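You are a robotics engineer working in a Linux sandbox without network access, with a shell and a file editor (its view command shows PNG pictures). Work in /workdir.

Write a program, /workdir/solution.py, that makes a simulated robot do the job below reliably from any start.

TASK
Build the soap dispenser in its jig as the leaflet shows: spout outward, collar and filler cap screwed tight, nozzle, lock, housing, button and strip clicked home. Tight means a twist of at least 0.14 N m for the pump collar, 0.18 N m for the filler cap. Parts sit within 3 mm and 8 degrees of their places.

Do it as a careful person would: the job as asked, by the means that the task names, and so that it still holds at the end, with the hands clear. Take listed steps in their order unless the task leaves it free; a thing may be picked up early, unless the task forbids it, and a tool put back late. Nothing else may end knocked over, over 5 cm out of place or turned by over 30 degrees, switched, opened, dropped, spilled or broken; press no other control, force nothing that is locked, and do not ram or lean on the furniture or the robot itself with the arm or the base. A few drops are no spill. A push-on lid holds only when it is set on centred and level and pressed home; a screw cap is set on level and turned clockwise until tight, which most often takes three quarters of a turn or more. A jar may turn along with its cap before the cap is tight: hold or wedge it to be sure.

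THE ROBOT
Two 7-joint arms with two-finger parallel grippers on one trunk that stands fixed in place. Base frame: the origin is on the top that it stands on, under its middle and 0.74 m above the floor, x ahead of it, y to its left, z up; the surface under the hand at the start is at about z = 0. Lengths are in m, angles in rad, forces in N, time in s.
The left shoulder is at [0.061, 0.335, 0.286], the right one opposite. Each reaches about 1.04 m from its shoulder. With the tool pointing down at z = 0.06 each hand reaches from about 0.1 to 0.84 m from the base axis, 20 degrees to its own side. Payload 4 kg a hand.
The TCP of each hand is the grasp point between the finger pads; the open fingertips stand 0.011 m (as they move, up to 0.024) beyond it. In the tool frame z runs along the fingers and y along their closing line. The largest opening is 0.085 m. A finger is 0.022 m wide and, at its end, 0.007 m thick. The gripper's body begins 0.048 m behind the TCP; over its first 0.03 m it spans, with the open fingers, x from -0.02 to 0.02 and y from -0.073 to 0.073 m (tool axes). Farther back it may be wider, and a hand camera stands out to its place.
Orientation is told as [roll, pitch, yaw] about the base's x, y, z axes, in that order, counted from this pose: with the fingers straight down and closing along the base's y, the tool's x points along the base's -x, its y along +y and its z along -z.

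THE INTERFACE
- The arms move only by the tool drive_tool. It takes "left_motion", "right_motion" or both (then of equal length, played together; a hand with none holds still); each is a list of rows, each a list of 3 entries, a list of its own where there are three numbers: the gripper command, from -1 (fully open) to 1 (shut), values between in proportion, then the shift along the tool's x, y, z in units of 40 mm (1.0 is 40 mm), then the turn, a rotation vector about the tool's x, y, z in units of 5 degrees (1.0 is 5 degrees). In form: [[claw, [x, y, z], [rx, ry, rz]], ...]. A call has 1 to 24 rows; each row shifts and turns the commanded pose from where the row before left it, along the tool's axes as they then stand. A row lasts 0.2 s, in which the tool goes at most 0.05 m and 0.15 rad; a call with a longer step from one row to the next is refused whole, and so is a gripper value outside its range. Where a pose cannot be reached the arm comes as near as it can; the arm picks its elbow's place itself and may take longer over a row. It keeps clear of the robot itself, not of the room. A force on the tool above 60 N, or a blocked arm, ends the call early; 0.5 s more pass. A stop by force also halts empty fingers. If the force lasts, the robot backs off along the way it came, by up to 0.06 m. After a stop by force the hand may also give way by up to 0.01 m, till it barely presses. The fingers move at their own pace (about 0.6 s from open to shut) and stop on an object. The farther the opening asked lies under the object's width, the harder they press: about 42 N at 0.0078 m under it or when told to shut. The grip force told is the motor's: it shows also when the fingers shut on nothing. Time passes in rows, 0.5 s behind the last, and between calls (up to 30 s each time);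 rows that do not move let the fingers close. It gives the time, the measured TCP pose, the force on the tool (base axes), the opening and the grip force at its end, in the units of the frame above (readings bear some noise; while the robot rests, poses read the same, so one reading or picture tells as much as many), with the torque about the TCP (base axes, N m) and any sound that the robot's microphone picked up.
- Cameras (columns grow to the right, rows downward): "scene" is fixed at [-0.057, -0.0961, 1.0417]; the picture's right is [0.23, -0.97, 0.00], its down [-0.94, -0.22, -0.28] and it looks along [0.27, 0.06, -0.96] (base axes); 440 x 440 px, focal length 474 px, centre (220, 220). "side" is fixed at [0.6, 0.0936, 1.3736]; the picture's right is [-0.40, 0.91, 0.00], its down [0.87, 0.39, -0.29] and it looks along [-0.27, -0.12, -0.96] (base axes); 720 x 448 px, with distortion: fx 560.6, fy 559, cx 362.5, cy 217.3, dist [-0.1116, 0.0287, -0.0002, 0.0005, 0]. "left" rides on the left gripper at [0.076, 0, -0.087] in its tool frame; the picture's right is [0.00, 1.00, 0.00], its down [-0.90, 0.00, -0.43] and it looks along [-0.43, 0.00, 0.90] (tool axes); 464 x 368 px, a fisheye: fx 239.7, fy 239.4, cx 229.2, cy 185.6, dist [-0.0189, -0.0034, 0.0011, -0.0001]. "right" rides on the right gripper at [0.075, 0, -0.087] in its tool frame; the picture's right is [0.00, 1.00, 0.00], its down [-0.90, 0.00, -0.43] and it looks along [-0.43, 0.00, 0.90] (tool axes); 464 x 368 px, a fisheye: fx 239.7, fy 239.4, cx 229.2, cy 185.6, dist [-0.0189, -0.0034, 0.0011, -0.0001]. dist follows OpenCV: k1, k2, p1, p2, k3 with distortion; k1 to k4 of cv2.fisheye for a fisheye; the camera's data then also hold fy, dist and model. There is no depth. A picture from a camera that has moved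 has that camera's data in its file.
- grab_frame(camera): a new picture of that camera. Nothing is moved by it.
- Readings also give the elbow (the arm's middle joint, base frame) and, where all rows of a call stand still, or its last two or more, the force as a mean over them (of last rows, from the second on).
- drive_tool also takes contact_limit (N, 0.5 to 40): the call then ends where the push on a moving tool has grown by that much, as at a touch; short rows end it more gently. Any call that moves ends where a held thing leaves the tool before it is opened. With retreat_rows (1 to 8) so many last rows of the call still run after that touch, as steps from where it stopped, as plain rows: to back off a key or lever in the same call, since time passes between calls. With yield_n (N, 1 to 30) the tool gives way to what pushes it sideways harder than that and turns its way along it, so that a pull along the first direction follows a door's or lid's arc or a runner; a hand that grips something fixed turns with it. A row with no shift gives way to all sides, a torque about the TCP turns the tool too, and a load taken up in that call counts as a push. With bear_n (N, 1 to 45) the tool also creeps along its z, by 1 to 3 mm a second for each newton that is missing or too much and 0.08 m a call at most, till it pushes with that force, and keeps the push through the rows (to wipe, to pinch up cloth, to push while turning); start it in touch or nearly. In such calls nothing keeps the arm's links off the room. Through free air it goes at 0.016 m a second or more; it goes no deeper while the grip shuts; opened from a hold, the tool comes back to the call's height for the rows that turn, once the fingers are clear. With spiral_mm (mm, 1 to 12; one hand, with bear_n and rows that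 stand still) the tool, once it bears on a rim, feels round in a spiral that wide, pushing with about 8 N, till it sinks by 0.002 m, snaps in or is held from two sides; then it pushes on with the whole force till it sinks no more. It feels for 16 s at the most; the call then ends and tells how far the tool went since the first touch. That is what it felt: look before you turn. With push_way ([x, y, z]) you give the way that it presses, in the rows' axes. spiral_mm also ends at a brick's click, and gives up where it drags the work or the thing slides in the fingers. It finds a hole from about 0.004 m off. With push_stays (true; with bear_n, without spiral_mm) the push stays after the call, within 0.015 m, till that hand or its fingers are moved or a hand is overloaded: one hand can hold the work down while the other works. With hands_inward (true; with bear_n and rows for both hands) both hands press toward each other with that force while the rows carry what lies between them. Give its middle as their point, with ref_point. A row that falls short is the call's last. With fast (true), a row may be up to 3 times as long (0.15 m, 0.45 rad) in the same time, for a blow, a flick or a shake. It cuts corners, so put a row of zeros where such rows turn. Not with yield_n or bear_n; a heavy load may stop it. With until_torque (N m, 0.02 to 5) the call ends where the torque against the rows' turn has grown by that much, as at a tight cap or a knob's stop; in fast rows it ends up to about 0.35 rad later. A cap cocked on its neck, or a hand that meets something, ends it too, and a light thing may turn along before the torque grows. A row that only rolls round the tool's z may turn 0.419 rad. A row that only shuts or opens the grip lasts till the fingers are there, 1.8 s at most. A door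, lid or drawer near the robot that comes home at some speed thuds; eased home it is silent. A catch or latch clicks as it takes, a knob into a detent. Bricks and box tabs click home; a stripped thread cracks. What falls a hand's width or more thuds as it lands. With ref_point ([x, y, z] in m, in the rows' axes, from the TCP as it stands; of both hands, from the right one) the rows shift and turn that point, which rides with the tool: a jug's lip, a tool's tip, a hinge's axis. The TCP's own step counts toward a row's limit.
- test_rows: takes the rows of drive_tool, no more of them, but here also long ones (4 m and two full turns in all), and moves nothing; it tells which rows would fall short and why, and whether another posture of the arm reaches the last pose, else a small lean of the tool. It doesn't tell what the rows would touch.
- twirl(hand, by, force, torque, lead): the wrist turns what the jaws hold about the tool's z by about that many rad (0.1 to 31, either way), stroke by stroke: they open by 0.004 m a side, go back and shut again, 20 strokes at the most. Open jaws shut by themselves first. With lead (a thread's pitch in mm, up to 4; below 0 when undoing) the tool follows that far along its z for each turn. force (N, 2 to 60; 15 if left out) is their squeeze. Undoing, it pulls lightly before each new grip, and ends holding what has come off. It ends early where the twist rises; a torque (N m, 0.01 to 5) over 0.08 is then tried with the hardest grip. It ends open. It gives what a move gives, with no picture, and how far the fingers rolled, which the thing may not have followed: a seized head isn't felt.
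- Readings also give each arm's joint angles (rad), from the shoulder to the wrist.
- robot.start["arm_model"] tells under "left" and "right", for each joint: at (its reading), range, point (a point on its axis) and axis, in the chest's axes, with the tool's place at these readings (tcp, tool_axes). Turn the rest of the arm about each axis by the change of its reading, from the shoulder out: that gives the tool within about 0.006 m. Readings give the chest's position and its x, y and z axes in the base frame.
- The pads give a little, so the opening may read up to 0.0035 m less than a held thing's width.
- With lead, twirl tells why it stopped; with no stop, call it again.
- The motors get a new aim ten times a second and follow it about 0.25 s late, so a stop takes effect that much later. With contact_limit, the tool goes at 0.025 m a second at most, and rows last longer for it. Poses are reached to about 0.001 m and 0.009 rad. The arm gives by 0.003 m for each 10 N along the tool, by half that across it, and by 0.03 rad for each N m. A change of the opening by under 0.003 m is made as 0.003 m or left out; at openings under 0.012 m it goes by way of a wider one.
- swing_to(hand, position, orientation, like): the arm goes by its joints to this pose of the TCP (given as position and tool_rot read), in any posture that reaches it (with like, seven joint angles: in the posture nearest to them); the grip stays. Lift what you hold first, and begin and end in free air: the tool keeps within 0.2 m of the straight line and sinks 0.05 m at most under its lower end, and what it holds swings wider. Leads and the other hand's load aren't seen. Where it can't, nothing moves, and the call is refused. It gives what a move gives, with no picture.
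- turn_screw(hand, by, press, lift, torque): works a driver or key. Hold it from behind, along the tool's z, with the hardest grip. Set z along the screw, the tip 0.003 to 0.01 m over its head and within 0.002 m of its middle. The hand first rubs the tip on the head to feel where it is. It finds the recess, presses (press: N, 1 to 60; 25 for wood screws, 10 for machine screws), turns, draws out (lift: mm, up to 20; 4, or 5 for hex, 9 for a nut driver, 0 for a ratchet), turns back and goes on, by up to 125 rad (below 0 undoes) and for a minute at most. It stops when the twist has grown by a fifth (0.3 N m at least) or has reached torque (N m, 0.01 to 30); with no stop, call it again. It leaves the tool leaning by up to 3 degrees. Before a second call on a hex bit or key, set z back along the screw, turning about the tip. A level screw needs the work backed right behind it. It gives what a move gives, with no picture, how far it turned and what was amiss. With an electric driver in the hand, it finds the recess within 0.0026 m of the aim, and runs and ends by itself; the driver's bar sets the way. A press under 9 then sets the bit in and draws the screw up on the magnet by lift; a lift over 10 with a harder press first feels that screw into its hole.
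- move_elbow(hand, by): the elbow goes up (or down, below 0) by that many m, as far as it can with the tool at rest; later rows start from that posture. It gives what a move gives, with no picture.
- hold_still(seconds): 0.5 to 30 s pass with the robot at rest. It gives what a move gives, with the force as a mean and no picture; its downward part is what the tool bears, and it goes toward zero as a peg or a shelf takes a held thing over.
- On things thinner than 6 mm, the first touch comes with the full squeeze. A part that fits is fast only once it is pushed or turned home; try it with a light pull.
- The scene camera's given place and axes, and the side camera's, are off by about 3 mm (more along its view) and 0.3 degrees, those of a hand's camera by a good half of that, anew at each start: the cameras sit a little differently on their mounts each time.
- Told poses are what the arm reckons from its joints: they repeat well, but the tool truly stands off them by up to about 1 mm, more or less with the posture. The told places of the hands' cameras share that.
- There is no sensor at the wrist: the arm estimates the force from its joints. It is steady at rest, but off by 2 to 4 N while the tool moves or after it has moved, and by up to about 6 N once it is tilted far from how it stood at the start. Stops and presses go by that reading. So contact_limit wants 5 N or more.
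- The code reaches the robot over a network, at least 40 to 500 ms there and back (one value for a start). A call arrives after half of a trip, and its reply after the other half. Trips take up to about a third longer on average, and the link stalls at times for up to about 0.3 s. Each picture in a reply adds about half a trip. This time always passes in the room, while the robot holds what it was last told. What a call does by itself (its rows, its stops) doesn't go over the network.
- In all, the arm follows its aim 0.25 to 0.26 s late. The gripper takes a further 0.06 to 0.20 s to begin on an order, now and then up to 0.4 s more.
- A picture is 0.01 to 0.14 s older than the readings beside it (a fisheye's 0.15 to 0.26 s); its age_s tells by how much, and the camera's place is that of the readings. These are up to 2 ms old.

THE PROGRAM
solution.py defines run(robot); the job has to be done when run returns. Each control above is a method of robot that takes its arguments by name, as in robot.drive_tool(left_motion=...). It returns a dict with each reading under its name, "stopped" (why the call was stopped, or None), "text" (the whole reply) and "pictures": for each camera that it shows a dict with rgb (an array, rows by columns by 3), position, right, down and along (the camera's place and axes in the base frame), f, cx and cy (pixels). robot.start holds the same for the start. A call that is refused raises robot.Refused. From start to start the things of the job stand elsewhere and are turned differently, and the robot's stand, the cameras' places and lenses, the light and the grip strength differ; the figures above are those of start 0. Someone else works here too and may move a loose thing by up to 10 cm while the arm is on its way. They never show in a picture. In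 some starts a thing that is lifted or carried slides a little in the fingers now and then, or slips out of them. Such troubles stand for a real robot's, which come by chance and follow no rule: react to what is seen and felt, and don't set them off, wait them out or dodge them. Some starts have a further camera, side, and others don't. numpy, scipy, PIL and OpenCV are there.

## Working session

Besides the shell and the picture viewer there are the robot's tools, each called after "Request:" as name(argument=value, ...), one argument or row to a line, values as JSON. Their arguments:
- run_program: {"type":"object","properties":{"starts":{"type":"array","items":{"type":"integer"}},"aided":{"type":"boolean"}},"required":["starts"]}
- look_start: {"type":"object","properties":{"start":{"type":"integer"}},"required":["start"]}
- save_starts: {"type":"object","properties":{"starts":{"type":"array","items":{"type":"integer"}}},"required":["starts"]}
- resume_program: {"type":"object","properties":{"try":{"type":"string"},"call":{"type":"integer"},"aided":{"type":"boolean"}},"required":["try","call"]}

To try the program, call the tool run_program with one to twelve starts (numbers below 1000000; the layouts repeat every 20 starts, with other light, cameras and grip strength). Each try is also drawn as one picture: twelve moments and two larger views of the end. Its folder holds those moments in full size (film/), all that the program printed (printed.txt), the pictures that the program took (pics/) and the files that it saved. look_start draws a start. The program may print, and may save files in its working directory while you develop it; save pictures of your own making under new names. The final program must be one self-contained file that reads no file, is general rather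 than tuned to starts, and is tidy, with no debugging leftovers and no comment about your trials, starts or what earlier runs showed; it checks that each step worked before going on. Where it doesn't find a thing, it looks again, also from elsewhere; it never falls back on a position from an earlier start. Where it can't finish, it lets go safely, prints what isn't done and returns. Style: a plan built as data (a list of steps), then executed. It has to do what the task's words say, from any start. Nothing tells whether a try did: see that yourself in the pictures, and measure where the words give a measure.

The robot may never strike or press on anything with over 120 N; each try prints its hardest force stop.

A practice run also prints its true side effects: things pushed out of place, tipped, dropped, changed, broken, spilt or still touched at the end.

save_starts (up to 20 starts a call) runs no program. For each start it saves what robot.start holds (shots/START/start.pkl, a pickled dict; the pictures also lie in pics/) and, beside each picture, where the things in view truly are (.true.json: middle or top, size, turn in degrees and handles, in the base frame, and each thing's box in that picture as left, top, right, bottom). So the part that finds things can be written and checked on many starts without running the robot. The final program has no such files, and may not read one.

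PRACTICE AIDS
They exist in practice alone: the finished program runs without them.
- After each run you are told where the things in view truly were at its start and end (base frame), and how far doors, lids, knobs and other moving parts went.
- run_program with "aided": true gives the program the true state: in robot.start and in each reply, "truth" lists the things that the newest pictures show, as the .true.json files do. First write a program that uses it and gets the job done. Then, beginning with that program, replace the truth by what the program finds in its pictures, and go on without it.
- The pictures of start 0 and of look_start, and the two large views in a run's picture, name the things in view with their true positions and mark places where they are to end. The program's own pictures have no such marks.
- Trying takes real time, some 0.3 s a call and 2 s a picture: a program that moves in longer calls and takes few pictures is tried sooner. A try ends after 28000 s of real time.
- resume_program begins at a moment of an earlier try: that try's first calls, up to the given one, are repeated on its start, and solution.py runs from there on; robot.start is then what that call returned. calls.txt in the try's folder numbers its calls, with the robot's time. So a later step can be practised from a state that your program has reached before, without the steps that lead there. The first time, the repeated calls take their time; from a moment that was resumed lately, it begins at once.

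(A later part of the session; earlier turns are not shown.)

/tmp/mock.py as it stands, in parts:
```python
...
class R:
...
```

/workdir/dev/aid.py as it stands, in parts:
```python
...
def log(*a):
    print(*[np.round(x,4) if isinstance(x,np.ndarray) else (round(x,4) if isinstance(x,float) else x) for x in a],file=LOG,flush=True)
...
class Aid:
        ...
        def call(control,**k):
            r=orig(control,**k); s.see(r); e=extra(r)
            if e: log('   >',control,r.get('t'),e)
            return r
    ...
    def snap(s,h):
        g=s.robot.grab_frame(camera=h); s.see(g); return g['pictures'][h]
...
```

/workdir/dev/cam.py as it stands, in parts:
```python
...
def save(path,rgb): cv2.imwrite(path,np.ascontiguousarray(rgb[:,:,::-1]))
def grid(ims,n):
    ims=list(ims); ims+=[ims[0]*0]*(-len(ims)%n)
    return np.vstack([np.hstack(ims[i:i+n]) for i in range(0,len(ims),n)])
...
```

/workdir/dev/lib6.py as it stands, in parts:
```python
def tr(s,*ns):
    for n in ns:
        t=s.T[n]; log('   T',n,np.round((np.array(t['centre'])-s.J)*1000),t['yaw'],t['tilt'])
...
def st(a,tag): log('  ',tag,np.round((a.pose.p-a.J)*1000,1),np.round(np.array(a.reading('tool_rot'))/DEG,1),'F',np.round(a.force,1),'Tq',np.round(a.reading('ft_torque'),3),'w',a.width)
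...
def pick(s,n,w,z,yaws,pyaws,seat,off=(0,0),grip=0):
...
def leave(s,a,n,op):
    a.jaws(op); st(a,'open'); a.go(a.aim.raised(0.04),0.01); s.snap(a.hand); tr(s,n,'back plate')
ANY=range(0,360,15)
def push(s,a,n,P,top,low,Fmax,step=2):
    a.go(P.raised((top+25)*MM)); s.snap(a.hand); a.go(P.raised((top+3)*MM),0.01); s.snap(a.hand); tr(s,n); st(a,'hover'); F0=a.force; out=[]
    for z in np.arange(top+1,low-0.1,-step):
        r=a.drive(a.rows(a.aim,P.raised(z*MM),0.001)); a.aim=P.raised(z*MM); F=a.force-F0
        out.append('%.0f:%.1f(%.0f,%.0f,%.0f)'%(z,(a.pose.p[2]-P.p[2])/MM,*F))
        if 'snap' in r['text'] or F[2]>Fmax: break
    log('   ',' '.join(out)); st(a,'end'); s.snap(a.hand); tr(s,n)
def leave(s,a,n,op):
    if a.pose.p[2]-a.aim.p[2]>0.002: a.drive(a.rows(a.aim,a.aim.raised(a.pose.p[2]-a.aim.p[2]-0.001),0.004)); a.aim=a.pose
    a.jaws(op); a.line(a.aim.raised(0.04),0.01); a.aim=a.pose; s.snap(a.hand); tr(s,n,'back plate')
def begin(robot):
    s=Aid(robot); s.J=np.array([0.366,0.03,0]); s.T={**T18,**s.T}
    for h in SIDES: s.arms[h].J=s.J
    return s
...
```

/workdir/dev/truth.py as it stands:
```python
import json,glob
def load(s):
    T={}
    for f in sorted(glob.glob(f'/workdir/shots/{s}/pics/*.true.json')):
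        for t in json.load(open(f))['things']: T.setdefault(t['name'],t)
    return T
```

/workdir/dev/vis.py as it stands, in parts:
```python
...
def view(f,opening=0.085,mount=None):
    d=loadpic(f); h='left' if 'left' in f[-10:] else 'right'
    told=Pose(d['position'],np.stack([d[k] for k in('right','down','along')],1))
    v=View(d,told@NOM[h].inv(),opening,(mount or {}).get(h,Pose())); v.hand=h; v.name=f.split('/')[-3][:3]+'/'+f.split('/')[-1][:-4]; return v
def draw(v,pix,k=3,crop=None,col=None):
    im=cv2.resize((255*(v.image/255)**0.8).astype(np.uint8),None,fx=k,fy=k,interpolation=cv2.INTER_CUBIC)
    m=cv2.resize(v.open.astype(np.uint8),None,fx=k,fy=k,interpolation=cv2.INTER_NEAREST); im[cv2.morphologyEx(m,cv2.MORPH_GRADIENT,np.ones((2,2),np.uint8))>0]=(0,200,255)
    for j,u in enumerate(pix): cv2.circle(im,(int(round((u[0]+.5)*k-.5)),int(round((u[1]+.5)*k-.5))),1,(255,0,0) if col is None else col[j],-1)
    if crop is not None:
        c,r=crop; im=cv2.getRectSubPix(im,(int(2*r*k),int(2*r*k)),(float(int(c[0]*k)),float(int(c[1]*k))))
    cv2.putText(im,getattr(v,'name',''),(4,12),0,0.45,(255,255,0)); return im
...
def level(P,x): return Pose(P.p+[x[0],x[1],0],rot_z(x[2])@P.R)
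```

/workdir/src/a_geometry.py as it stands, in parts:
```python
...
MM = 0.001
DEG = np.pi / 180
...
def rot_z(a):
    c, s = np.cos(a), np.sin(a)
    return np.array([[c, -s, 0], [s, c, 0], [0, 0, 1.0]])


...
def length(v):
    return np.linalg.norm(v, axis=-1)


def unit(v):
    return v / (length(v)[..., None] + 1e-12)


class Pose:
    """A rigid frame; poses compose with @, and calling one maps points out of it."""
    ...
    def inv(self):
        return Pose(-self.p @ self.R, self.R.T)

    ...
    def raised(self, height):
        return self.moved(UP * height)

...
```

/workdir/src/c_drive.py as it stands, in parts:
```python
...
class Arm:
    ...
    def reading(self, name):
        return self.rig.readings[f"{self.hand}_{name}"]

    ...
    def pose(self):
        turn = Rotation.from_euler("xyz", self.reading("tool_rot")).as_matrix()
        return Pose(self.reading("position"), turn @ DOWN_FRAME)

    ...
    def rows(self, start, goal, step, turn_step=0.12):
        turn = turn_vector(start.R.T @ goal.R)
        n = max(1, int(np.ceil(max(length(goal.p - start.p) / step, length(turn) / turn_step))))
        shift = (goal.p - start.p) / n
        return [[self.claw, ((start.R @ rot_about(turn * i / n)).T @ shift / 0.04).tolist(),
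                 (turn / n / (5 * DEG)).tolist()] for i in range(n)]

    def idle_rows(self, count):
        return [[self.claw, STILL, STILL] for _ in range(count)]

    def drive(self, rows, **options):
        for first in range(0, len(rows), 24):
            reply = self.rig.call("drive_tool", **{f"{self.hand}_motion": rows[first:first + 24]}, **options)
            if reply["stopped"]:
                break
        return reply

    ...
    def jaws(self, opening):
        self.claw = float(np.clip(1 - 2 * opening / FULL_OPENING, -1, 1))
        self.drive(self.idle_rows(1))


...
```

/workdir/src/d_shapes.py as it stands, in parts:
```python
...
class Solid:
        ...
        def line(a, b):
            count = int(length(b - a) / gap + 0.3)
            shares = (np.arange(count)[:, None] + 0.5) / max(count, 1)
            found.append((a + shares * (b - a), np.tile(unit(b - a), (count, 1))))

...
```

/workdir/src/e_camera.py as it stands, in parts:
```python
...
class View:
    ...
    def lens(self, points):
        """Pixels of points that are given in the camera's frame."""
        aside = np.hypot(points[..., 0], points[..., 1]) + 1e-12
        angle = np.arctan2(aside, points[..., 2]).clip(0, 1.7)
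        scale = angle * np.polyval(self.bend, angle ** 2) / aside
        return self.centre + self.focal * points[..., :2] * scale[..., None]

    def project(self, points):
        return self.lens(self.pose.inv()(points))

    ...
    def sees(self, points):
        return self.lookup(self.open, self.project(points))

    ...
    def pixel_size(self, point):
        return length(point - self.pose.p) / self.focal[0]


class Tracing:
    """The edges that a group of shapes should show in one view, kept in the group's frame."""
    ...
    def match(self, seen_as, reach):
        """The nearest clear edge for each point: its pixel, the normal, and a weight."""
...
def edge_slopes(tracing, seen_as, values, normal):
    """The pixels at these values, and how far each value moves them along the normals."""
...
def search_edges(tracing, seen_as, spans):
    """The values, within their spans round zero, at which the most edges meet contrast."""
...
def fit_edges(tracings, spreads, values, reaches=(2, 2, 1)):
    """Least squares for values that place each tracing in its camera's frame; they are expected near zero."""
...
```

View /workdir/pics/t_right.png

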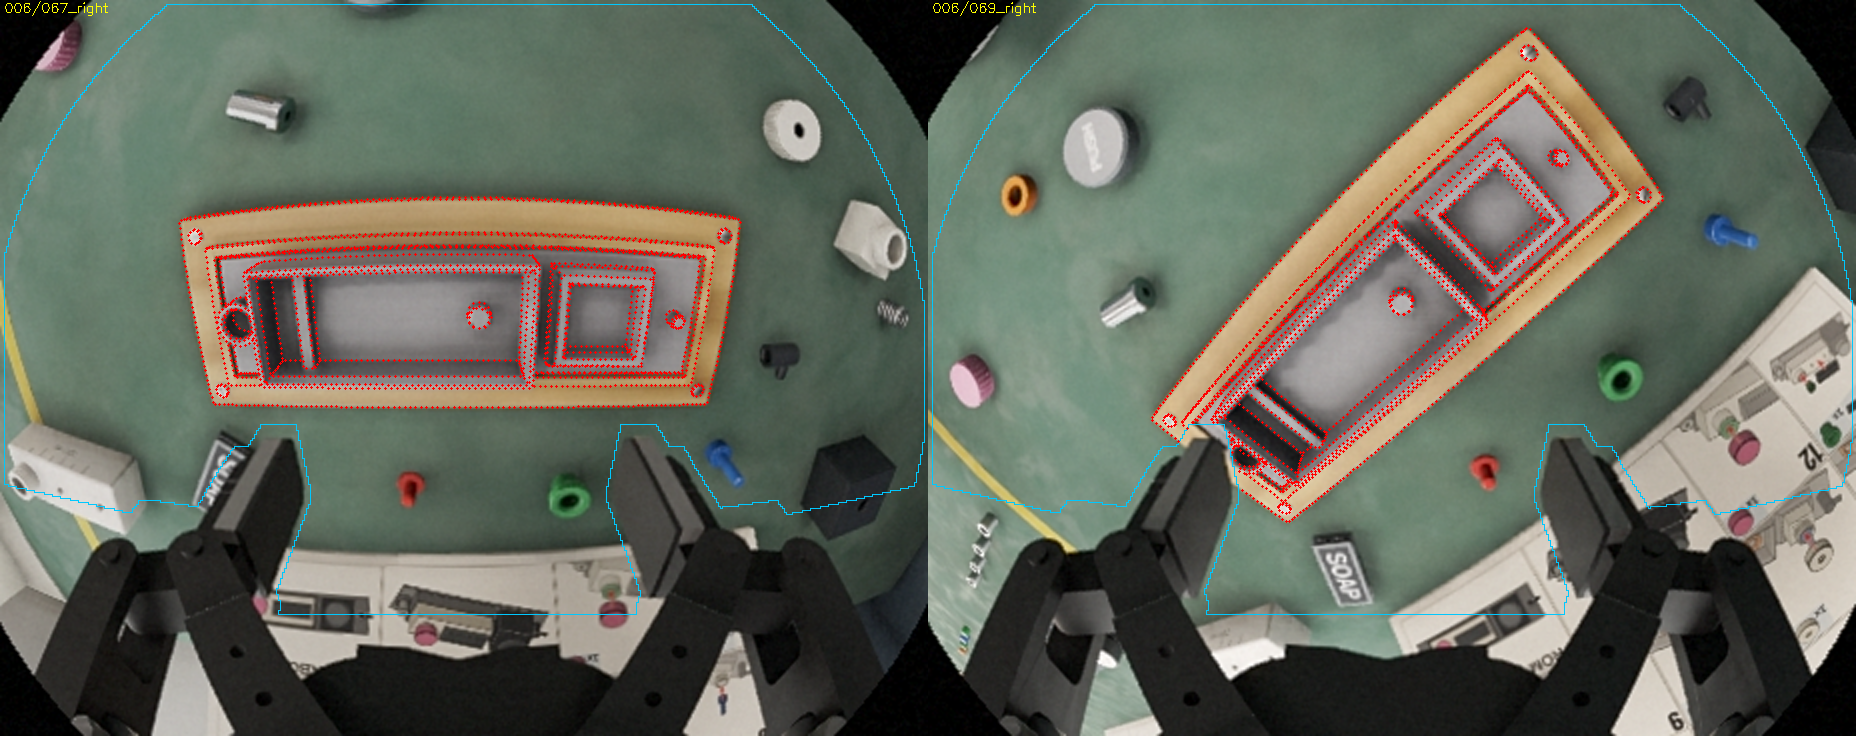

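```bash
cd /workdir && cat > dev/refine.py <<'E'
exec(open('/workdir/dev/vis.py').read()); import pickle,time
from truth import load
M={h:Pose(*v) for h,v in pickle.load(open('/workdir/dev/m18.pkl','rb')).items()}
def derivs(shape,P,extra=()):
    names=[];D=[]
    own=np.full(len(P),-1); best=np.full(len(P),9.); info=[]
    for k,s in enumerate(shape.solids):
        Q=s.pose.inv()(P)
        if s.box is None: r=np.hypot(Q[:,0],Q[:,1]); out=unit(Q*[1,1,0])
        else:
            e=abs(Q[:,:2])-s.box; r=e.max(1); out=np.c_[np.sign(Q[:,:2])*(e>r[:,None]-1e-5),0*r]
        rz=np.c_[r,Q[:,2]]; A=s.section; B=np.roll(A,-1,0); t=np.clip(((rz[:,None]-A)*(B-A)).sum(2)/((B-A)**2).sum(1),0,1)
        d=length(A+t[...,None]*(B-A)-rz[:,None]); j=d.argmin(1); dm=d.min(1); t=t[np.arange(len(P)),j]
        W=np.zeros((len(P),len(A))); W[np.arange(len(P)),j]+=1-t; W[np.arange(len(P)),(j+1)%len(A)]+=t
        m=dm<=best+1e-7; own[m]=k; best[m]=dm[m]; info.append((W,out@s.pose.R.T,Q))
    for k,s in enumerate(shape.solids):
        W,out,Q=info[k]; m=(own==k)[:,None]
        for v in sorted(set(s.section[:,0])-{0}): names.append('%d r%.2f'%(k,v/MM)); D.append(m*W[:,s.section[:,0]==v].sum(1)[:,None]*out)
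        for v in sorted(set(s.section[:,1])): names.append('%d z%.2f'%(k,v/MM)); D.append(m*W[:,s.section[:,1]==v].sum(1)[:,None]*s.pose.R[:,2])
        if k and (s.pose.p.any() or 'at' in extra):
            ax=2 if s.pose.R[2,2]<.5 else 1; names.append('%d at%.2f'%(k,s.pose.p[ax]/MM)); D.append(m*np.eye(3)[ax])
        if s.box is not None and s.box[1]>0: names.append('%d box%.2f'%(k,s.box[1]/MM)); D.append(m*np.sign(Q[:,1:2])*(abs(out[:,1:2])>.5)*[0,1,0])
    return names,np.stack(D,1)
def refine(shape,obs,fixed=(),others=lambda P:(),zs=0.0006,show=True,yawspan=0.0):
    items=[]
    for v,P in obs:
        t=Tracing(v,P,[(shape,Pose())],others(P),1.5)
        if len(t.points)<20: continue
        f=lambda x: v.pose.inv()@level(P,x)
        x=search_edges(t,f,np.array([.003,.003,yawspan])); r=fit_edges([(t,f)],[.003,.003,yawspan+1e-6],x); P=level(P,r.values)
        t=Tracing(v,P,[(shape,Pose())],others(P),1.5); names,D=derivs(shape,t.points); items.append([v,P,t,D,t.points.copy(),r.support])
    n=len(names); m=len(items); x=np.zeros(n+4*m); pr=np.r_[[1e-7 if k in fixed else .001 for k in names],[.003,.003,yawspan+1e-6,zs]*m]
    for reach in (2,2,1,1,1):
        H=np.diag((0.6/pr)**2); g=-H@x; sup=[]
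        for k,(v,P,t,D,P0,_) in enumerate(items):
            t.points=P0+np.einsum('pnk,n->pk',D,x[:n]); y=x[n+4*k:n+4*k+4]; f=lambda y: v.pose.inv()@level(P,y).raised(y[3])
            tg,nr,w=t.match(f(y),reach); px,Jy=edge_slopes(t,f,y,nr); e=((tg-px)*nr).sum(1)
            Jd=np.stack([((v.lens(f(y)(t.points+1e-5*D[:,i]))-px)*nr).sum(1)*1e5 for i in range(n)],1)
            Jf=np.zeros((len(e),len(x))); Jf[:,:n]=Jd; Jf[:,n+4*k:n+4*k+4]=Jy; sup.append(np.mean(w*np.exp(-(e/.9)**2))); w=w/(1+(e/(0.6*reach))**2)
            H+=Jf.T@(Jf*w[:,None]); g+=Jf.T@(w*e)
        x+=np.linalg.solve(H,g)
    sd=0.6*np.sqrt(np.diag(np.linalg.inv(H)))
    print('  '+'; '.join('%s%+.2f(%.2f)'%(a,b/MM,c/MM) for a,b,c in zip(names,x,sd) if a not in fixed)); print('   sup',np.array(sup),'dz',x[n+3::4]/MM)
    ims=[]
    for k,(v,P,t,D,P0,_) in enumerate(items):
        y=x[n+4*k:n+4*k+4]; Q=level(P,y).raised(y[3]); px=v.project(Q(t.points)); r=max(np.ptp(px,axis=0).max()*0.65,12); kk=150/r
        ims.append(cv2.resize(draw(v,px[::2],kk,((px.max(0)+px.min(0))/2,r)),(300,300)))
    return ims,[level(it[1],x[n+4*k:]).raised(x[n+4*k+3]) for k,it in enumerate(items)]
def allviews(runs):
    return [view(f,0.07,M) for r in runs for f in sorted(glob.glob('/workdir/runs/%03d*/pics/*_[lr]*.png'%r))]
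E
cat > /tmp/t.py <<'E'
exec(open('/workdir/dev/refine.py').read())
T=load(18); vs=allviews((6,8,10,14,15)); J=Pose([0.366,0.03,0]); out=[]
lim={'tank seal':'010/010','pump body':'014/156','check valve':'014/187','pump spring':'014/216','blue piston':'014/241','pump collar':'014/271','pump housing':'015/330','push button':'015/360','soap tank':'015/385'}
for n in SHAPES:
    if n in('soap nozzle','lock barrel'): continue
    t=T[n]; P=Pose([*t['centre'][:2],0],rot_z((t['yaw']+90)*DEG)); S=SHAPES[n]
    ob=[v for v in vs if v.name<lim.get(n,'999') and v.name[:3]!='008' and v.sees(P(S.points)).mean()>0.9 and v.pose.R[2,2]<-0.5]
    ob=sorted(ob,key=lambda v:v.pixel_size(P.p))[:8]; ob=[(v,P) for v in ob]
    if n=='soap tank': ob=ob[:3]+[(v,J@Pose([0,-0.03235,0.024])) for v in vs[-12:]]
    print(n,[round(v.pixel_size(P.p)/MM,2) for v,P in ob])
    ims,ps=refine(S,ob,fixed=('0 z0.00',),yawspan=0.03 if S.solids[0].box is not None else 0,others=lambda P:[(PLATE,J)]); out+=ims[:2] if n!='soap tank' else ims[3:5]
save('pics/t.png',grid(out,6))
E
time python3 /tmp/t.py
```

```text
tank seal [np.float64(0.73), np.float64(1.11), np.float64(1.34), np.float64(1.34), np.float64(1.36), np.float64(1.5), np.float64(1.51), np.float64(1.52)]
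  0 r6.00+0.32(0.06); 0 r11.60+0.41(0.04); 0 z10.00-0.54(0.14)
   sup [0.77 0.86 0.9  0.86 0.87 0.9  0.83 0.93] dz [ 0.07  0.09 -0.    0.05 -0.06  0.09 -0.    0.02]
pump body [np.float64(0.78), np.float64(1.08), np.float64(1.35), np.float64(1.46), np.float64(1.46), np.float64(1.56), np.float64(1.58), np.float64(1.75)]
  0 r17.00+0.30(0.04); 0 z27.00-0.50(0.13); 1 r9.00-0.33(0.05); 1 r12.30+0.24(0.04); 1 z27.00-0.63(0.17); 1 z40.00-1.41(0.11)
   sup [0.66 0.86 0.76 0.82 0.73 0.78 0.72 0.7 ] dz [ 0.91 -0.77  0.1  -0.3   0.18 -0.33  0.21  0.08]
check valve [np.float64(0.77), np.float64(0.79), np.float64(0.79), np.float64(0.82), np.float64(0.84), np.float64(0.86), np.float64(0.91), np.float64(0.93)]
  0 r4.00+0.24(0.03); 0 r8.25+0.35(0.04); 0 z3.00-0.76(0.14); 0 z21.00-2.85(0.15)
   sup [0.69 0.75 0.81 0.75 0.75 0.82 0.71 0.71] dz [-0.22  0.11  0.4   0.21  0.15  0.15 -0.3  -0.29]
pump spring [np.float64(0.78), np.float64(0.79), np.float64(1.3), np.float64(1.53), np.float64(1.63), np.float64(1.64), np.float64(1.66), np.float64(1.67)]
  0 r6.20+0.17(0.06); 0 r8.00-0.08(0.05); 0 z21.00+0.08(0.19)
   sup [0.68 0.58 0.59 0.47 0.56 0.54 0.65 0.43] dz [ 0.28  0.05 -0.13 -0.02 -0.03 -0.02 -0.06  0.01]
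blue piston [np.float64(0.75), np.float64(0.76), np.float64(0.77), np.float64(0.82), np.float64(0.91), np.float64(0.94), np.float64(0.99), np.float64(1.07)]
  0 r4.00-0.03(0.02); 0 r8.25+0.38(0.03); 0 z10.00-1.57(0.15); 0 z39.00-2.27(0.14)
   sup [0.72 0.75 0.67 0.64 0.78 0.61 0.61 0.62] dz [ 0.34  0.48  0.04 -0.26 -0.32  0.06  0.02 -0.12]
pump collar [np.float64(0.72), np.float64(0.83), np.float64(0.97), np.float64(1.02), np.float64(1.09), np.float64(1.09), np.float64(1.17), np.float64(1.26)]
  0 r4.50-0.16(0.05); 0 r13.00+1.87(0.21); 0 r16.60+0.60(0.04); 0 z11.00+2.05(0.19); 0 z14.00-0.79(0.11)
   sup [0.76 0.86 0.84 0.88 0.9  0.9  0.87 0.9 ] dz [ 0.69 -0.16 -0.34  0.01  0.09 -0.32  0.42 -0.12]
pump housing [np.float64(0.83), np.float64(1.02), np.float64(1.51), np.float64(1.61), np.float64(1.78), np.float64(1.78), np.float64(1.8), np.float64(2.44)]
  0 r29.00-0.16(0.05); 0 z48.00-0.00(0.13); 1 r5.00+1.12(0.08); 1 z47.50+0.00(1.00); 1 z48.30-0.27(0.18)
   sup [0.62 0.63 0.49 0.77 0.52 0.52 0.74 0.67] dz [ 0.65 -0.02 -0.01 -0.66 -0.18 -0.18  0.32  0.16]
push button [np.float64(0.7), np.float64(0.71), np.float64(0.94), np.float64(1.04), np.float64(1.06), np.float64(1.11), np.float64(1.13), np.float64(1.14)]
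  0 r4.30+0.00(1.00); 0 r22.00+0.09(0.04); 0 z10.00+0.00(1.00); 0 z15.00-1.82(0.11)
   sup [0.79 0.66 0.7  0.78 0.64 0.61 0.75 0.63] dz [ 0.6   0.73 -0.07 -0.07  0.18 -0.07 -0.41 -0.2 ]
soap tank [np.float64(0.79), np.float64(1.51), np.float64(1.78), np.float64(0.85), np.float64(0.9), np.float64(0.87), np.float64(0.79), np.float64(0.82), np.float64(0.83), np.float64(0.82), np.float64(0.89), np.float64(0.85), np.float64(0.78), np.float64(0.81), np.float64(0.81)]
  0 r25.00+0.23(0.03); 0 z40.00-2.46(0.16); 0 box37.50+0.29(0.05); 1 r9.30+0.11(0.02); 1 r13.50+0.03(0.02); 1 z40.00-0.95(0.17); 1 z56.00-1.82(0.15); 1 at-41.00-0.52(0.06); 2 r2.50+0.50(0.03); 2 z40.00-0.66(0.21); 2 z46.00-2.62(0.18); 3 r2.50+0.21(0.04); 3 z40.00-1.14(0.21); 3 z46.00-3.04(0.19); 3 at45.00+0.55(0.08)
   sup [0.72 0.77 0.81 0.65 0.72 0.61 0.78 0.6  0.67 0.68 0.72 0.73 0.84 0.65 0.64] dz [-0.36  1.35 -1.24  0.13  0.24  1.05 -0.   -0.53  0.01  0.04 -0.06  0.54 -0.26 -0.48 -0.09]
front strip [np.float64(0.87), np.float64(0.95), np.float64(0.99), np.float64(1.0), np.float64(1.04), np.float64(1.22), np.float64(1.23), np.float64(1.32)]
  0 r14.00-0.19(0.03); 0 z11.00+0.05(0.14); 0 box22.00+0.08(0.05)
   sup [0.65 0.71 0.75 0.85 0.73 0.88 0.79 0.89] dz [-0.14 -0.23 -0.37 -1.07  0.33 -0.    0.61  0.58]
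filler sieve [np.float64(0.76), np.float64(0.76), np.float64(0.77), np.float64(0.79), np.float64(0.8), np.float64(0.81), np.float64(0.81), np.float64(0.82)]
  0 r7.00+0.78(0.04); 0 r8.70+0.13(0.08); 0 r12.40+0.14(0.03); 0 z3.00-3.46(0.31); 0 z14.00-0.96(0.19); 0 z21.00-0.76(0.16)
   sup [0.66 0.68 0.73 0.67 0.76 0.66 0.72 0.71] dz [ 0.42 -0.04  0.65  0.01 -0.03 -0.42 -0.17 -0.25]
filler cap [np.float64(0.95), np.float64(1.65), np.float64(1.72)]
  0 r14.50+0.00(1.00); 0 r17.80+0.57(0.08); 0 z15.00+0.00(1.00); 0 z18.00-0.10(0.20)
   sup [0.8  0.85 0.93] dz [ 0.32  0.01 -0.14]
real	0m6.171s
user	0m5.787s
sys	0m1.026s
```

View /workdir/pics/t.png

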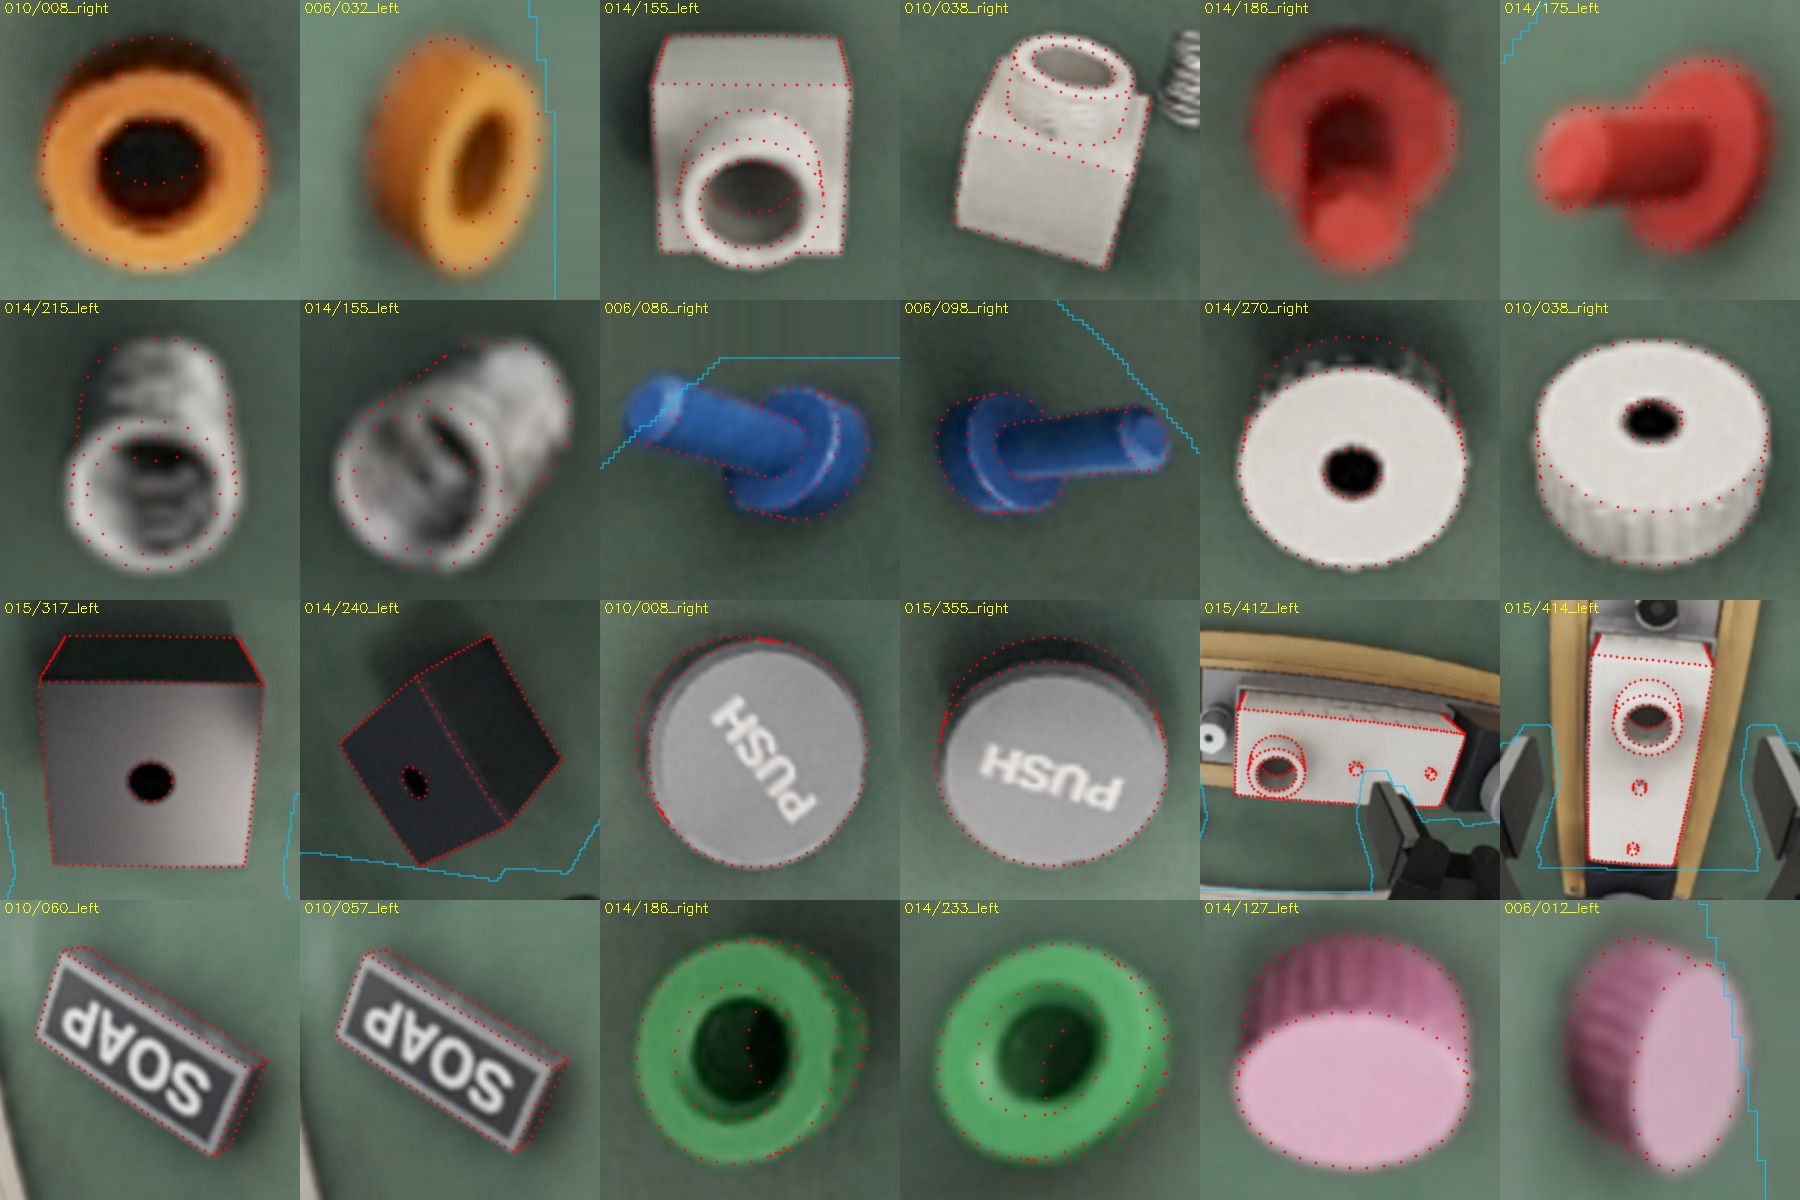

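```bash
cd /workdir
cat > dev/e7.py <<'E'
def run(robot):
    s=begin(robot)
    for m in ('lock barrel','soap nozzle','pump body','check valve','pump spring','blue piston','tank seal','pump collar','pump housing','push button','soap tank'): s.T[m]=dict(s.T[m],centre=[0.366,0.03,0.02],tilt=0,yaw=90)
    n='front strip'; y=s.T[n]['yaw']; a,P=pick(s,n,0.028,0.003,(y,y+180),across,(0,-9.8,64)); push(s,a,n,P,7,-20,34); leave(s,a,n,0.04); tr(s,'soap tank')
    n='filler sieve'; a,P=pick(s,n,0.025,0.016,ANY,across,(0,-74.1,66)); push(s,a,n,P,14,-12,6); leave(s,a,n,0.036)
    n='filler cap'; a,P=pick(s,n,0.036,0.006,ANY,across,(0,-74.1,72)); push(s,a,n,P,16,-12,7)
    for k in range(4):
        r=s.rig.call('twirl',hand=a.hand,by=12,force=20,torque=0.25,lead=2.5); a.aim=a.pose; st(a,'twirl %.1f'%((a.pose.p[2]-P.p[2])/MM)); s.snap(a.hand); tr(s,n,'soap tank','filler sieve')
        if r['stopped']: break
    a.jaws(0); st(a,'shut'); Q=a.pose
    for k in range(1,9):
        G=Pose(Q.p,Q.R@rot_z(0.01*k)); a.drive(a.rows(a.aim,G,0.01)+a.idle_rows(2)); a.aim=G; st(a,'tq%d'%k)
        if abs(a.reading('ft_torque')[2])>0.7: break
    s.snap(a.hand); tr(s,n,'soap tank'); a.line(Q)
    leave(s,a,n,0.05)
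E
cat src/a_geometry.py src/b_arm.py src/c_drive.py dev/aid.py dev/t18.py dev/lib6.py dev/e7.py > solution.py; python3 /tmp/mock.py; grep -E "==|stand" /tmp/mk/log.txt
```

```text
== front strip right 0.019 146.0 -90.0
== filler sieve left 0.02 150.0 90.0
== filler cap left 0.0199 105.0 90.0
```

Request:
resume_program(
  try="015_start18",
  call=387,
  aided=true,
)

```text
start 18: the program ran to its end; ended at 865 s after 95 calls; force stops 0; side effects: none; picture: runs/016_start18/film.png
truly, at the start (base frame, m): pump body middle [0.306, 0.286, 0.02], turned -110.0 degrees; check valve middle [0.481, -0.001, 0.011], turned 130.0 degrees; pump spring middle [0.354, 0.336, 0.011], turned -2.0 degrees; blue piston middle [0.462, 0.203, 0.02], turned 175.0 degrees; tank seal middle [0.153, -0.068, 0.005], turned -175.0 degrees; soap tank middle [0.487, -0.277, 0.028], turned -101.0 degrees; filler sieve middle [0.483, 0.098, 0.011], turned -90.0 degrees; pump collar middle [0.253, 0.215, 0.007], turned 91.0 degrees; soap nozzle middle [0.395, 0.231, 0.006], turned -176.0 degrees; lock barrel middle [0.258, -0.067, 0.009], turned -112.0 degrees; pump housing middle [0.494, 0.34, 0.024], turned -171.0 degrees; push button middle [0.19, -0.009, 0.008], turned 147.0 degrees; filler cap middle [0.174, -0.221, 0.009], turned -47.0 degrees; front strip middle [0.484, -0.133, 0.006], turned -34.0 degrees; back plate middle [0.366, 0.03, 0.024], turned -90.0 degrees; leaflet middle [0.642, 0.058, 0.133], turned -89.0 degrees
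truly, at the end (base frame, m): pump body middle [0.365, 0.101, 0.034], turned -180.0 degrees; tank seal middle [0.366, 0.041, 0.019], turned 168.0 degrees; soap tank middle [0.366, -0.002, 0.052], turned -89.0 degrees; pump collar middle [0.365, 0.101, 0.05], turned 77.0 degrees; soap nozzle middle [0.365, 0.149, 0.027], turned -90.0 degrees; lock barrel middle [0.366, -0.083, 0.03], turned -135.0 degrees; pump housing middle [0.366, 0.1, 0.038], turned 90.0 degrees; push button middle [0.365, 0.101, 0.08], turned 162.0 degrees; filler cap middle [0.367, -0.043, 0.081], turned 109.0 degrees; front strip middle [0.366, 0.02, 0.07], turned 91.0 degrees; back plate middle [0.366, 0.03, 0.024], turned -90.0 degrees; leaflet middle [0.642, 0.058, 0.133], turned -89.0 degrees; hose tail middle [0.296, -0.385, 0.02], turned -90.0 degrees; pressure gauge middle [0.396, -0.41, 0.026], turned -90.0 degrees; mesh strainer middle [0.231, -0.385, 0.01], turned -90.0 degrees; hose tail middle [0.296, -0.443, 0.02], turned -90.0 degrees
```

```bash
cd /workdir && cat runs/016*/log.txt | cut -c1-620
```

```text
== front strip right 0.019 146.0 -90.0
   grip [ 118.1 -163.4   26.6] [  0.1   0.  146.1] F [-0.8  0.8  0.6] Tq [-0.2  -0.19 -0.01] w 0.0281
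   T front strip [  0. -11.  80.] 90.0 0
   hover [  0.1  -9.9 100.9] [  0.   -0.1 -90. ] F [-0.1  0.9 -0.6] Tq [-0.27 -0.04  0.07] w 0.0281
   > drive_tool 700.3 heard: snap
    8:8.8(0,-0,-1) 6:5.8(0,-1,0) 4:4.3(0,0,2) 2:4.3(0,1,5) 0:1.1(1,-0,4) -2:1.0(0,-2,8) -4:1.0(-1,-2,12) -6:0.8(0,-3,15) -8:0.7(-0,-2,19) -10:-0.4(-1,-4,22)
   end [ 0.5 -8.8 90.3] [  0.1   0.  -90. ] F [-1.5 -2.7 21. ] Tq [-0.13  0.28  0.09] w 0.0281
   T front strip [  1. -10.  69.] 90.0 0
   T front strip [  1. -10.  70.] 90.0 0
   T back plate [ 0.  0. 24.] -90.0 0
   T soap tank [  1. -33.  52.] -90.0 0
== filler sieve left 0.02 150.0 90.0
   grip [116.8  68.   40.3] [ -0.1  -0.1 149.9] F [-1.9 -1.4  2.8] Tq [ 0.26 -0.38 -0.27] w 0.0249
   T filler sieve [  1. -74.  93.] -169.0 0
   hover [  0.3 -74.2 122.2] [ 0.   0.2 90.2] F [-0.1 -1.3  1.9] Tq [-0.13 -0.26 -0.16] w 0.0244
    15:14.4(0,-0,1) 13:13.2(-0,-0,1) 11:11.2(-0,-0,0) 9:8.4(-1,-0,-0) 7:6.4(-0,-0,-0) 5:4.3(-1,-0,0) 3:2.3(-1,-0,0) 1:0.4(-1,0,0) -1:0.3(-1,1,4) -3:0.2(-1,2,8)
   end [  0.5 -74.6 106.1] [-0.2  0.2 90.3] F [-0.7  0.3  9.7] Tq [-0.01 -0.24 -0.06] w 0.0244
   T filler sieve [  1. -75.  77.] -169.0 0
   T filler sieve [  1. -75.  77.] -169.0 0
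   T back plate [ 0.  0. 24.] -90.0 0
== filler cap left 0.0199 105.0 90.0
   grip [-191.7 -251.3   29.2] [  0.    0.  104.8] F [-0.9 -1.3  1.1] Tq [ 0.09 -0.27 -0.14] w 0.0357
   T filler cap [  1. -73. 100.] -62.0 0
   hover [  0.1 -74.1 119.8] [ 0.  -0.1 89.8] F [-0.7 -1.9  2. ] Tq [ 0.41 -0.13 -0.22] w 0.0357
    17:16.9(-0,1,0) 15:14.7(0,1,-0) 13:12.4(-0,1,-0) 11:10.2(-0,1,-0) 9:8.6(0,1,-1) 7:6.3(0,0,-1) 5:6.2(-0,1,4) 3:6.1(0,2,8)
   end [  0.3 -74.5 107.1] [ 0.  -0.1 89.9] F [-0.3  0.1  9.9] Tq [ 0.17  0.05 -0.3 ] w 0.0357
   T filler cap [  1. -74.  87.] -62.0 0
   > twirl 814.4 fingers rolled: 12.008 | strokes: 5
   twirl 4.2 [  1.9 -73.6 105.2] [  0.1  -0.1 -57.3] F [-0.3 -0.3  0.1] Tq [-0.1  -0.28 -0.15] w 0.0536
   T filler cap [  1. -73.  82.] -29.0 0
   T soap tank [  1. -32.  52.] -90.0 0
   T filler sieve [  2. -73.  77.] -168.0 0
   > twirl 851.2 fingers rolled: 3.718 | strokes: 4 | stopped: the twist at the wrist rose to the torque asked for
   twirl 3.5 [  0.4 -73.2 104.5] [-0.4 -0.3 74. ] F [-0.2 -1.3  1.5] Tq [ 0.24 -0.06 -0.18] w 0.0531
   T filler cap [  1. -73.  81.] 109.0 0
   T soap tank [  0. -32.  52.] -89.0 0
   T filler sieve [  1. -73.  77.] -167.0 0
   shut [  0.3 -73.3 104.7] [-0.4 -0.3 74. ] F [-0.3 -1.1  1.9] Tq [ 0.2  -0.07 -0.17] w 0.0351
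   tq1 [  0.2 -73.3 104.7] [-0.4 -0.3 73.5] F [-1.  -0.9  1.9] Tq [ 0.16 -0.13 -0.1 ] w 0.0351
   tq2 [  0.1 -73.3 104.7] [-0.4 -0.2 73.1] F [-1.2 -0.5  2.2] Tq [ 0.1  -0.13 -0.08] w 0.0351
   tq3 [  0.  -73.2 104.7] [-0.3 -0.2 72.7] F [-0.8 -0.5  2. ] Tq [ 0.04 -0.1   0.04] w 0.0351
   tq4 [ -0.1 -73.  104.7] [-0.2 -0.2 72.1] F [-1.5 -0.7  1.9] Tq [0.17 0.03 0.11] w 0.0351
   tq5 [ -0.2 -73.  104.7] [-0.1 -0.1 71.6] F [-1.2 -0.9  2.2] Tq [0.21 0.   0.14] w 0.0351
   tq6 [ -0.2 -73.  104.7] [-0.1 -0.1 71.4] F [-0.9 -0.9  1.8] Tq [0.2  0.04 0.01] w 0.0351
   tq7 [ -0.2 -72.9 104.7] [-0.1 -0.1 70.9] F [-0.3 -1.3  1.5] Tq [0.21 0.   0.14] w 0.0351
   tq8 [ -0.2 -72.9 104.7] [-0.1 -0.1 70.4] F [-0.5 -1.1  1.5] Tq [ 0.16 -0.09  0.17] w 0.0351
   T filler cap [  0. -73.  81.] 106.0 0
   T soap tank [  0. -32.  52.] -91.0 0
   T filler cap [  1. -73.  81.] 109.0 0
   T back plate [ 0.  0. 24.] -90.0 0
```

```bash
cd /workdir
grep -n twirl runs/016*/calls.txt runs/015*/calls.txt; cat > dev/e7.py <<'E'
def run(robot):
    s=begin(robot); h,n=HAND_,NAME_; a=s.arms[h]; a.claw=1-2*0.05/0.085
    s.snap(h); tr(s,n,BASE_)
    for tq in (0.2,0.25,0.3,0.35,0.4,0.5,0.6,0.8,1.0):
        r=s.rig.call('twirl',hand=h,by=1.5,force=20,torque=tq,lead=2.0); s.snap(h); log(tq); tr(s,n,BASE_)
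        if 'crack' in r['text']: break
E
(cat src/a_geometry.py src/b_arm.py src/c_drive.py dev/aid.py dev/t18.py dev/lib6.py dev/e7.py; echo "HAND_,NAME_,BASE_='right','pump collar','pump body'") > solution.py
```

```text
runs/016_start18/calls.txt:262:262 391.5 s twirl
runs/016_start18/calls.txt:263:263 432.8 s twirl
runs/016_start18/calls.txt:465:465 814.4 s twirl
runs/016_start18/calls.txt:467:467 851.2 s twirl
runs/015_start18/calls.txt:262:262 391.5 s twirl
runs/015_start18/calls.txt:263:263 432.8 s twirl
```

Request:
resume_program(
  try="015_start18",
  call=263,
  aided=true,
)

```text
start 18: the program ran to its end; ended at 566 s after 19 calls; force stops 0; side effects: none; picture: runs/017_start18/film.png
truly, at the start (base frame, m): pump body middle [0.306, 0.286, 0.02], turned -110.0 degrees; check valve middle [0.481, -0.001, 0.011], turned 130.0 degrees; pump spring middle [0.354, 0.336, 0.011], turned -2.0 degrees; blue piston middle [0.462, 0.203, 0.02], turned 175.0 degrees; tank seal middle [0.153, -0.068, 0.005], turned -175.0 degrees; soap tank middle [0.487, -0.277, 0.028], turned -101.0 degrees; filler sieve middle [0.483, 0.098, 0.011], turned -90.0 degrees; pump collar middle [0.253, 0.215, 0.007], turned 91.0 degrees; soap nozzle middle [0.395, 0.231, 0.006], turned -176.0 degrees; lock barrel middle [0.258, -0.067, 0.009], turned -112.0 degrees; pump housing middle [0.494, 0.34, 0.024], turned -171.0 degrees; push button middle [0.19, -0.009, 0.008], turned 147.0 degrees; filler cap middle [0.174, -0.221, 0.009], turned -47.0 degrees; front strip middle [0.484, -0.133, 0.006], turned -34.0 degrees; back plate middle [0.366, 0.03, 0.024], turned -90.0 degrees; leaflet middle [0.642, 0.058, 0.133], turned -89.0 degrees
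truly, at the end (base frame, m): pump body middle [0.366, 0.1, 0.034], turned 179.0 degrees; blue piston middle [0.367, 0.1, 0.063], turned 166.0 degrees; tank seal middle [0.367, 0.04, 0.019], turned 168.0 degrees; soap tank middle [0.487, -0.277, 0.028], turned -101.0 degrees; filler sieve middle [0.483, 0.098, 0.011], turned -90.0 degrees; pump collar middle [0.366, 0.1, 0.05], turned 75.0 degrees; soap nozzle middle [0.367, 0.149, 0.027], turned -91.0 degrees; lock barrel middle [0.365, -0.083, 0.03], turned -135.0 degrees; pump housing middle [0.494, 0.34, 0.024], turned -171.0 degrees; push button middle [0.19, -0.009, 0.008], turned 147.0 degrees; filler cap middle [0.174, -0.221, 0.009], turned -47.0 degrees; front strip middle [0.484, -0.133, 0.006], turned -34.0 degrees; back plate middle [0.366, 0.03, 0.024], turned -90.0 degrees; leaflet middle [0.642, 0.058, 0.133], turned -89.0 degrees
```

```bash
cd /workdir && cat runs/017*/log.txt | cut -c1-220 | paste - - - - | cut -c1-300
```

```text
   T pump collar [ 0. 70. 50.] 77.0 0	   T pump body [ 0. 70. 34.] -179.0 0	   > twirl 444.9 fingers rolled: 0.052 | strokes: 2 | stopped: the twist at the wrist rose to the torque asked for	0.2
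   T pump collar [ 0. 70. 50.] 77.0 0	   T pump body [ 0. 70. 34.] -180.0 0	   > twirl 456.8 fingers rolled: 0.035 | strokes: 2 | stopped: the twist at the wrist rose to the torque asked for	0.25
   T pump collar [ 0. 71. 50.] 76.0 0	   T pump body [ 0. 71. 34.] -180.0 0	   > twirl 468.8 fingers rolled: 0.052 | strokes: 2 | stopped: the twist at the wrist rose to the torque asked for	0.3
   T pump collar [ 0. 70. 50.] 78.0 0	   T pump body [ 0. 70. 34.] -179.0 0	   > twirl 481.5 fingers rolled: 0.192 | strokes: 2 | stopped: the twist at the wrist rose to the torque asked for	0.35
   T pump collar [ 0. 69. 50.] 76.0 0	   T pump body [ 0. 69. 34.] -180.0 0	   > twirl 493.2 fingers rolled: 0.035 | strokes: 2 | stopped: the twist at the wrist rose to the torque asked for	0.4
   T pump collar [ 0. 70. 50.] 76.0 0	   T pump body [ 0. 70. 34.] -180.0 0	   > twirl 515.1 fingers rolled: 0.559 | strokes: 2 | stopped: the twist at the wrist rose to the torque asked for	0.5
   T pump collar [ 1. 70. 50.] 77.0 0	   T pump body [ 1. 70. 34.] -180.0 0	   > twirl 529.1 fingers rolled: 0.506 | strokes: 2 | stopped: the twist at the wrist rose to the torque asked for	0.6
   T pump collar [ 0. 70. 50.] 77.0 0	   T pump body [ 0. 70. 34.] -179.0 0	   > twirl 551.3 fingers rolled: 1.501 | strokes: 2	0.8
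   T pump collar [ 0. 70. 50.] 75.0 0	   T pump body [ 0. 70. 34.] 179.0 0	   > twirl 566.1 fingers rolled: 1.501 | strokes: 2	1.0
   T pump collar [ 0. 70. 50.] 75.0 0	   T pump body [ 0. 70. 34.] 179.0 0		
```

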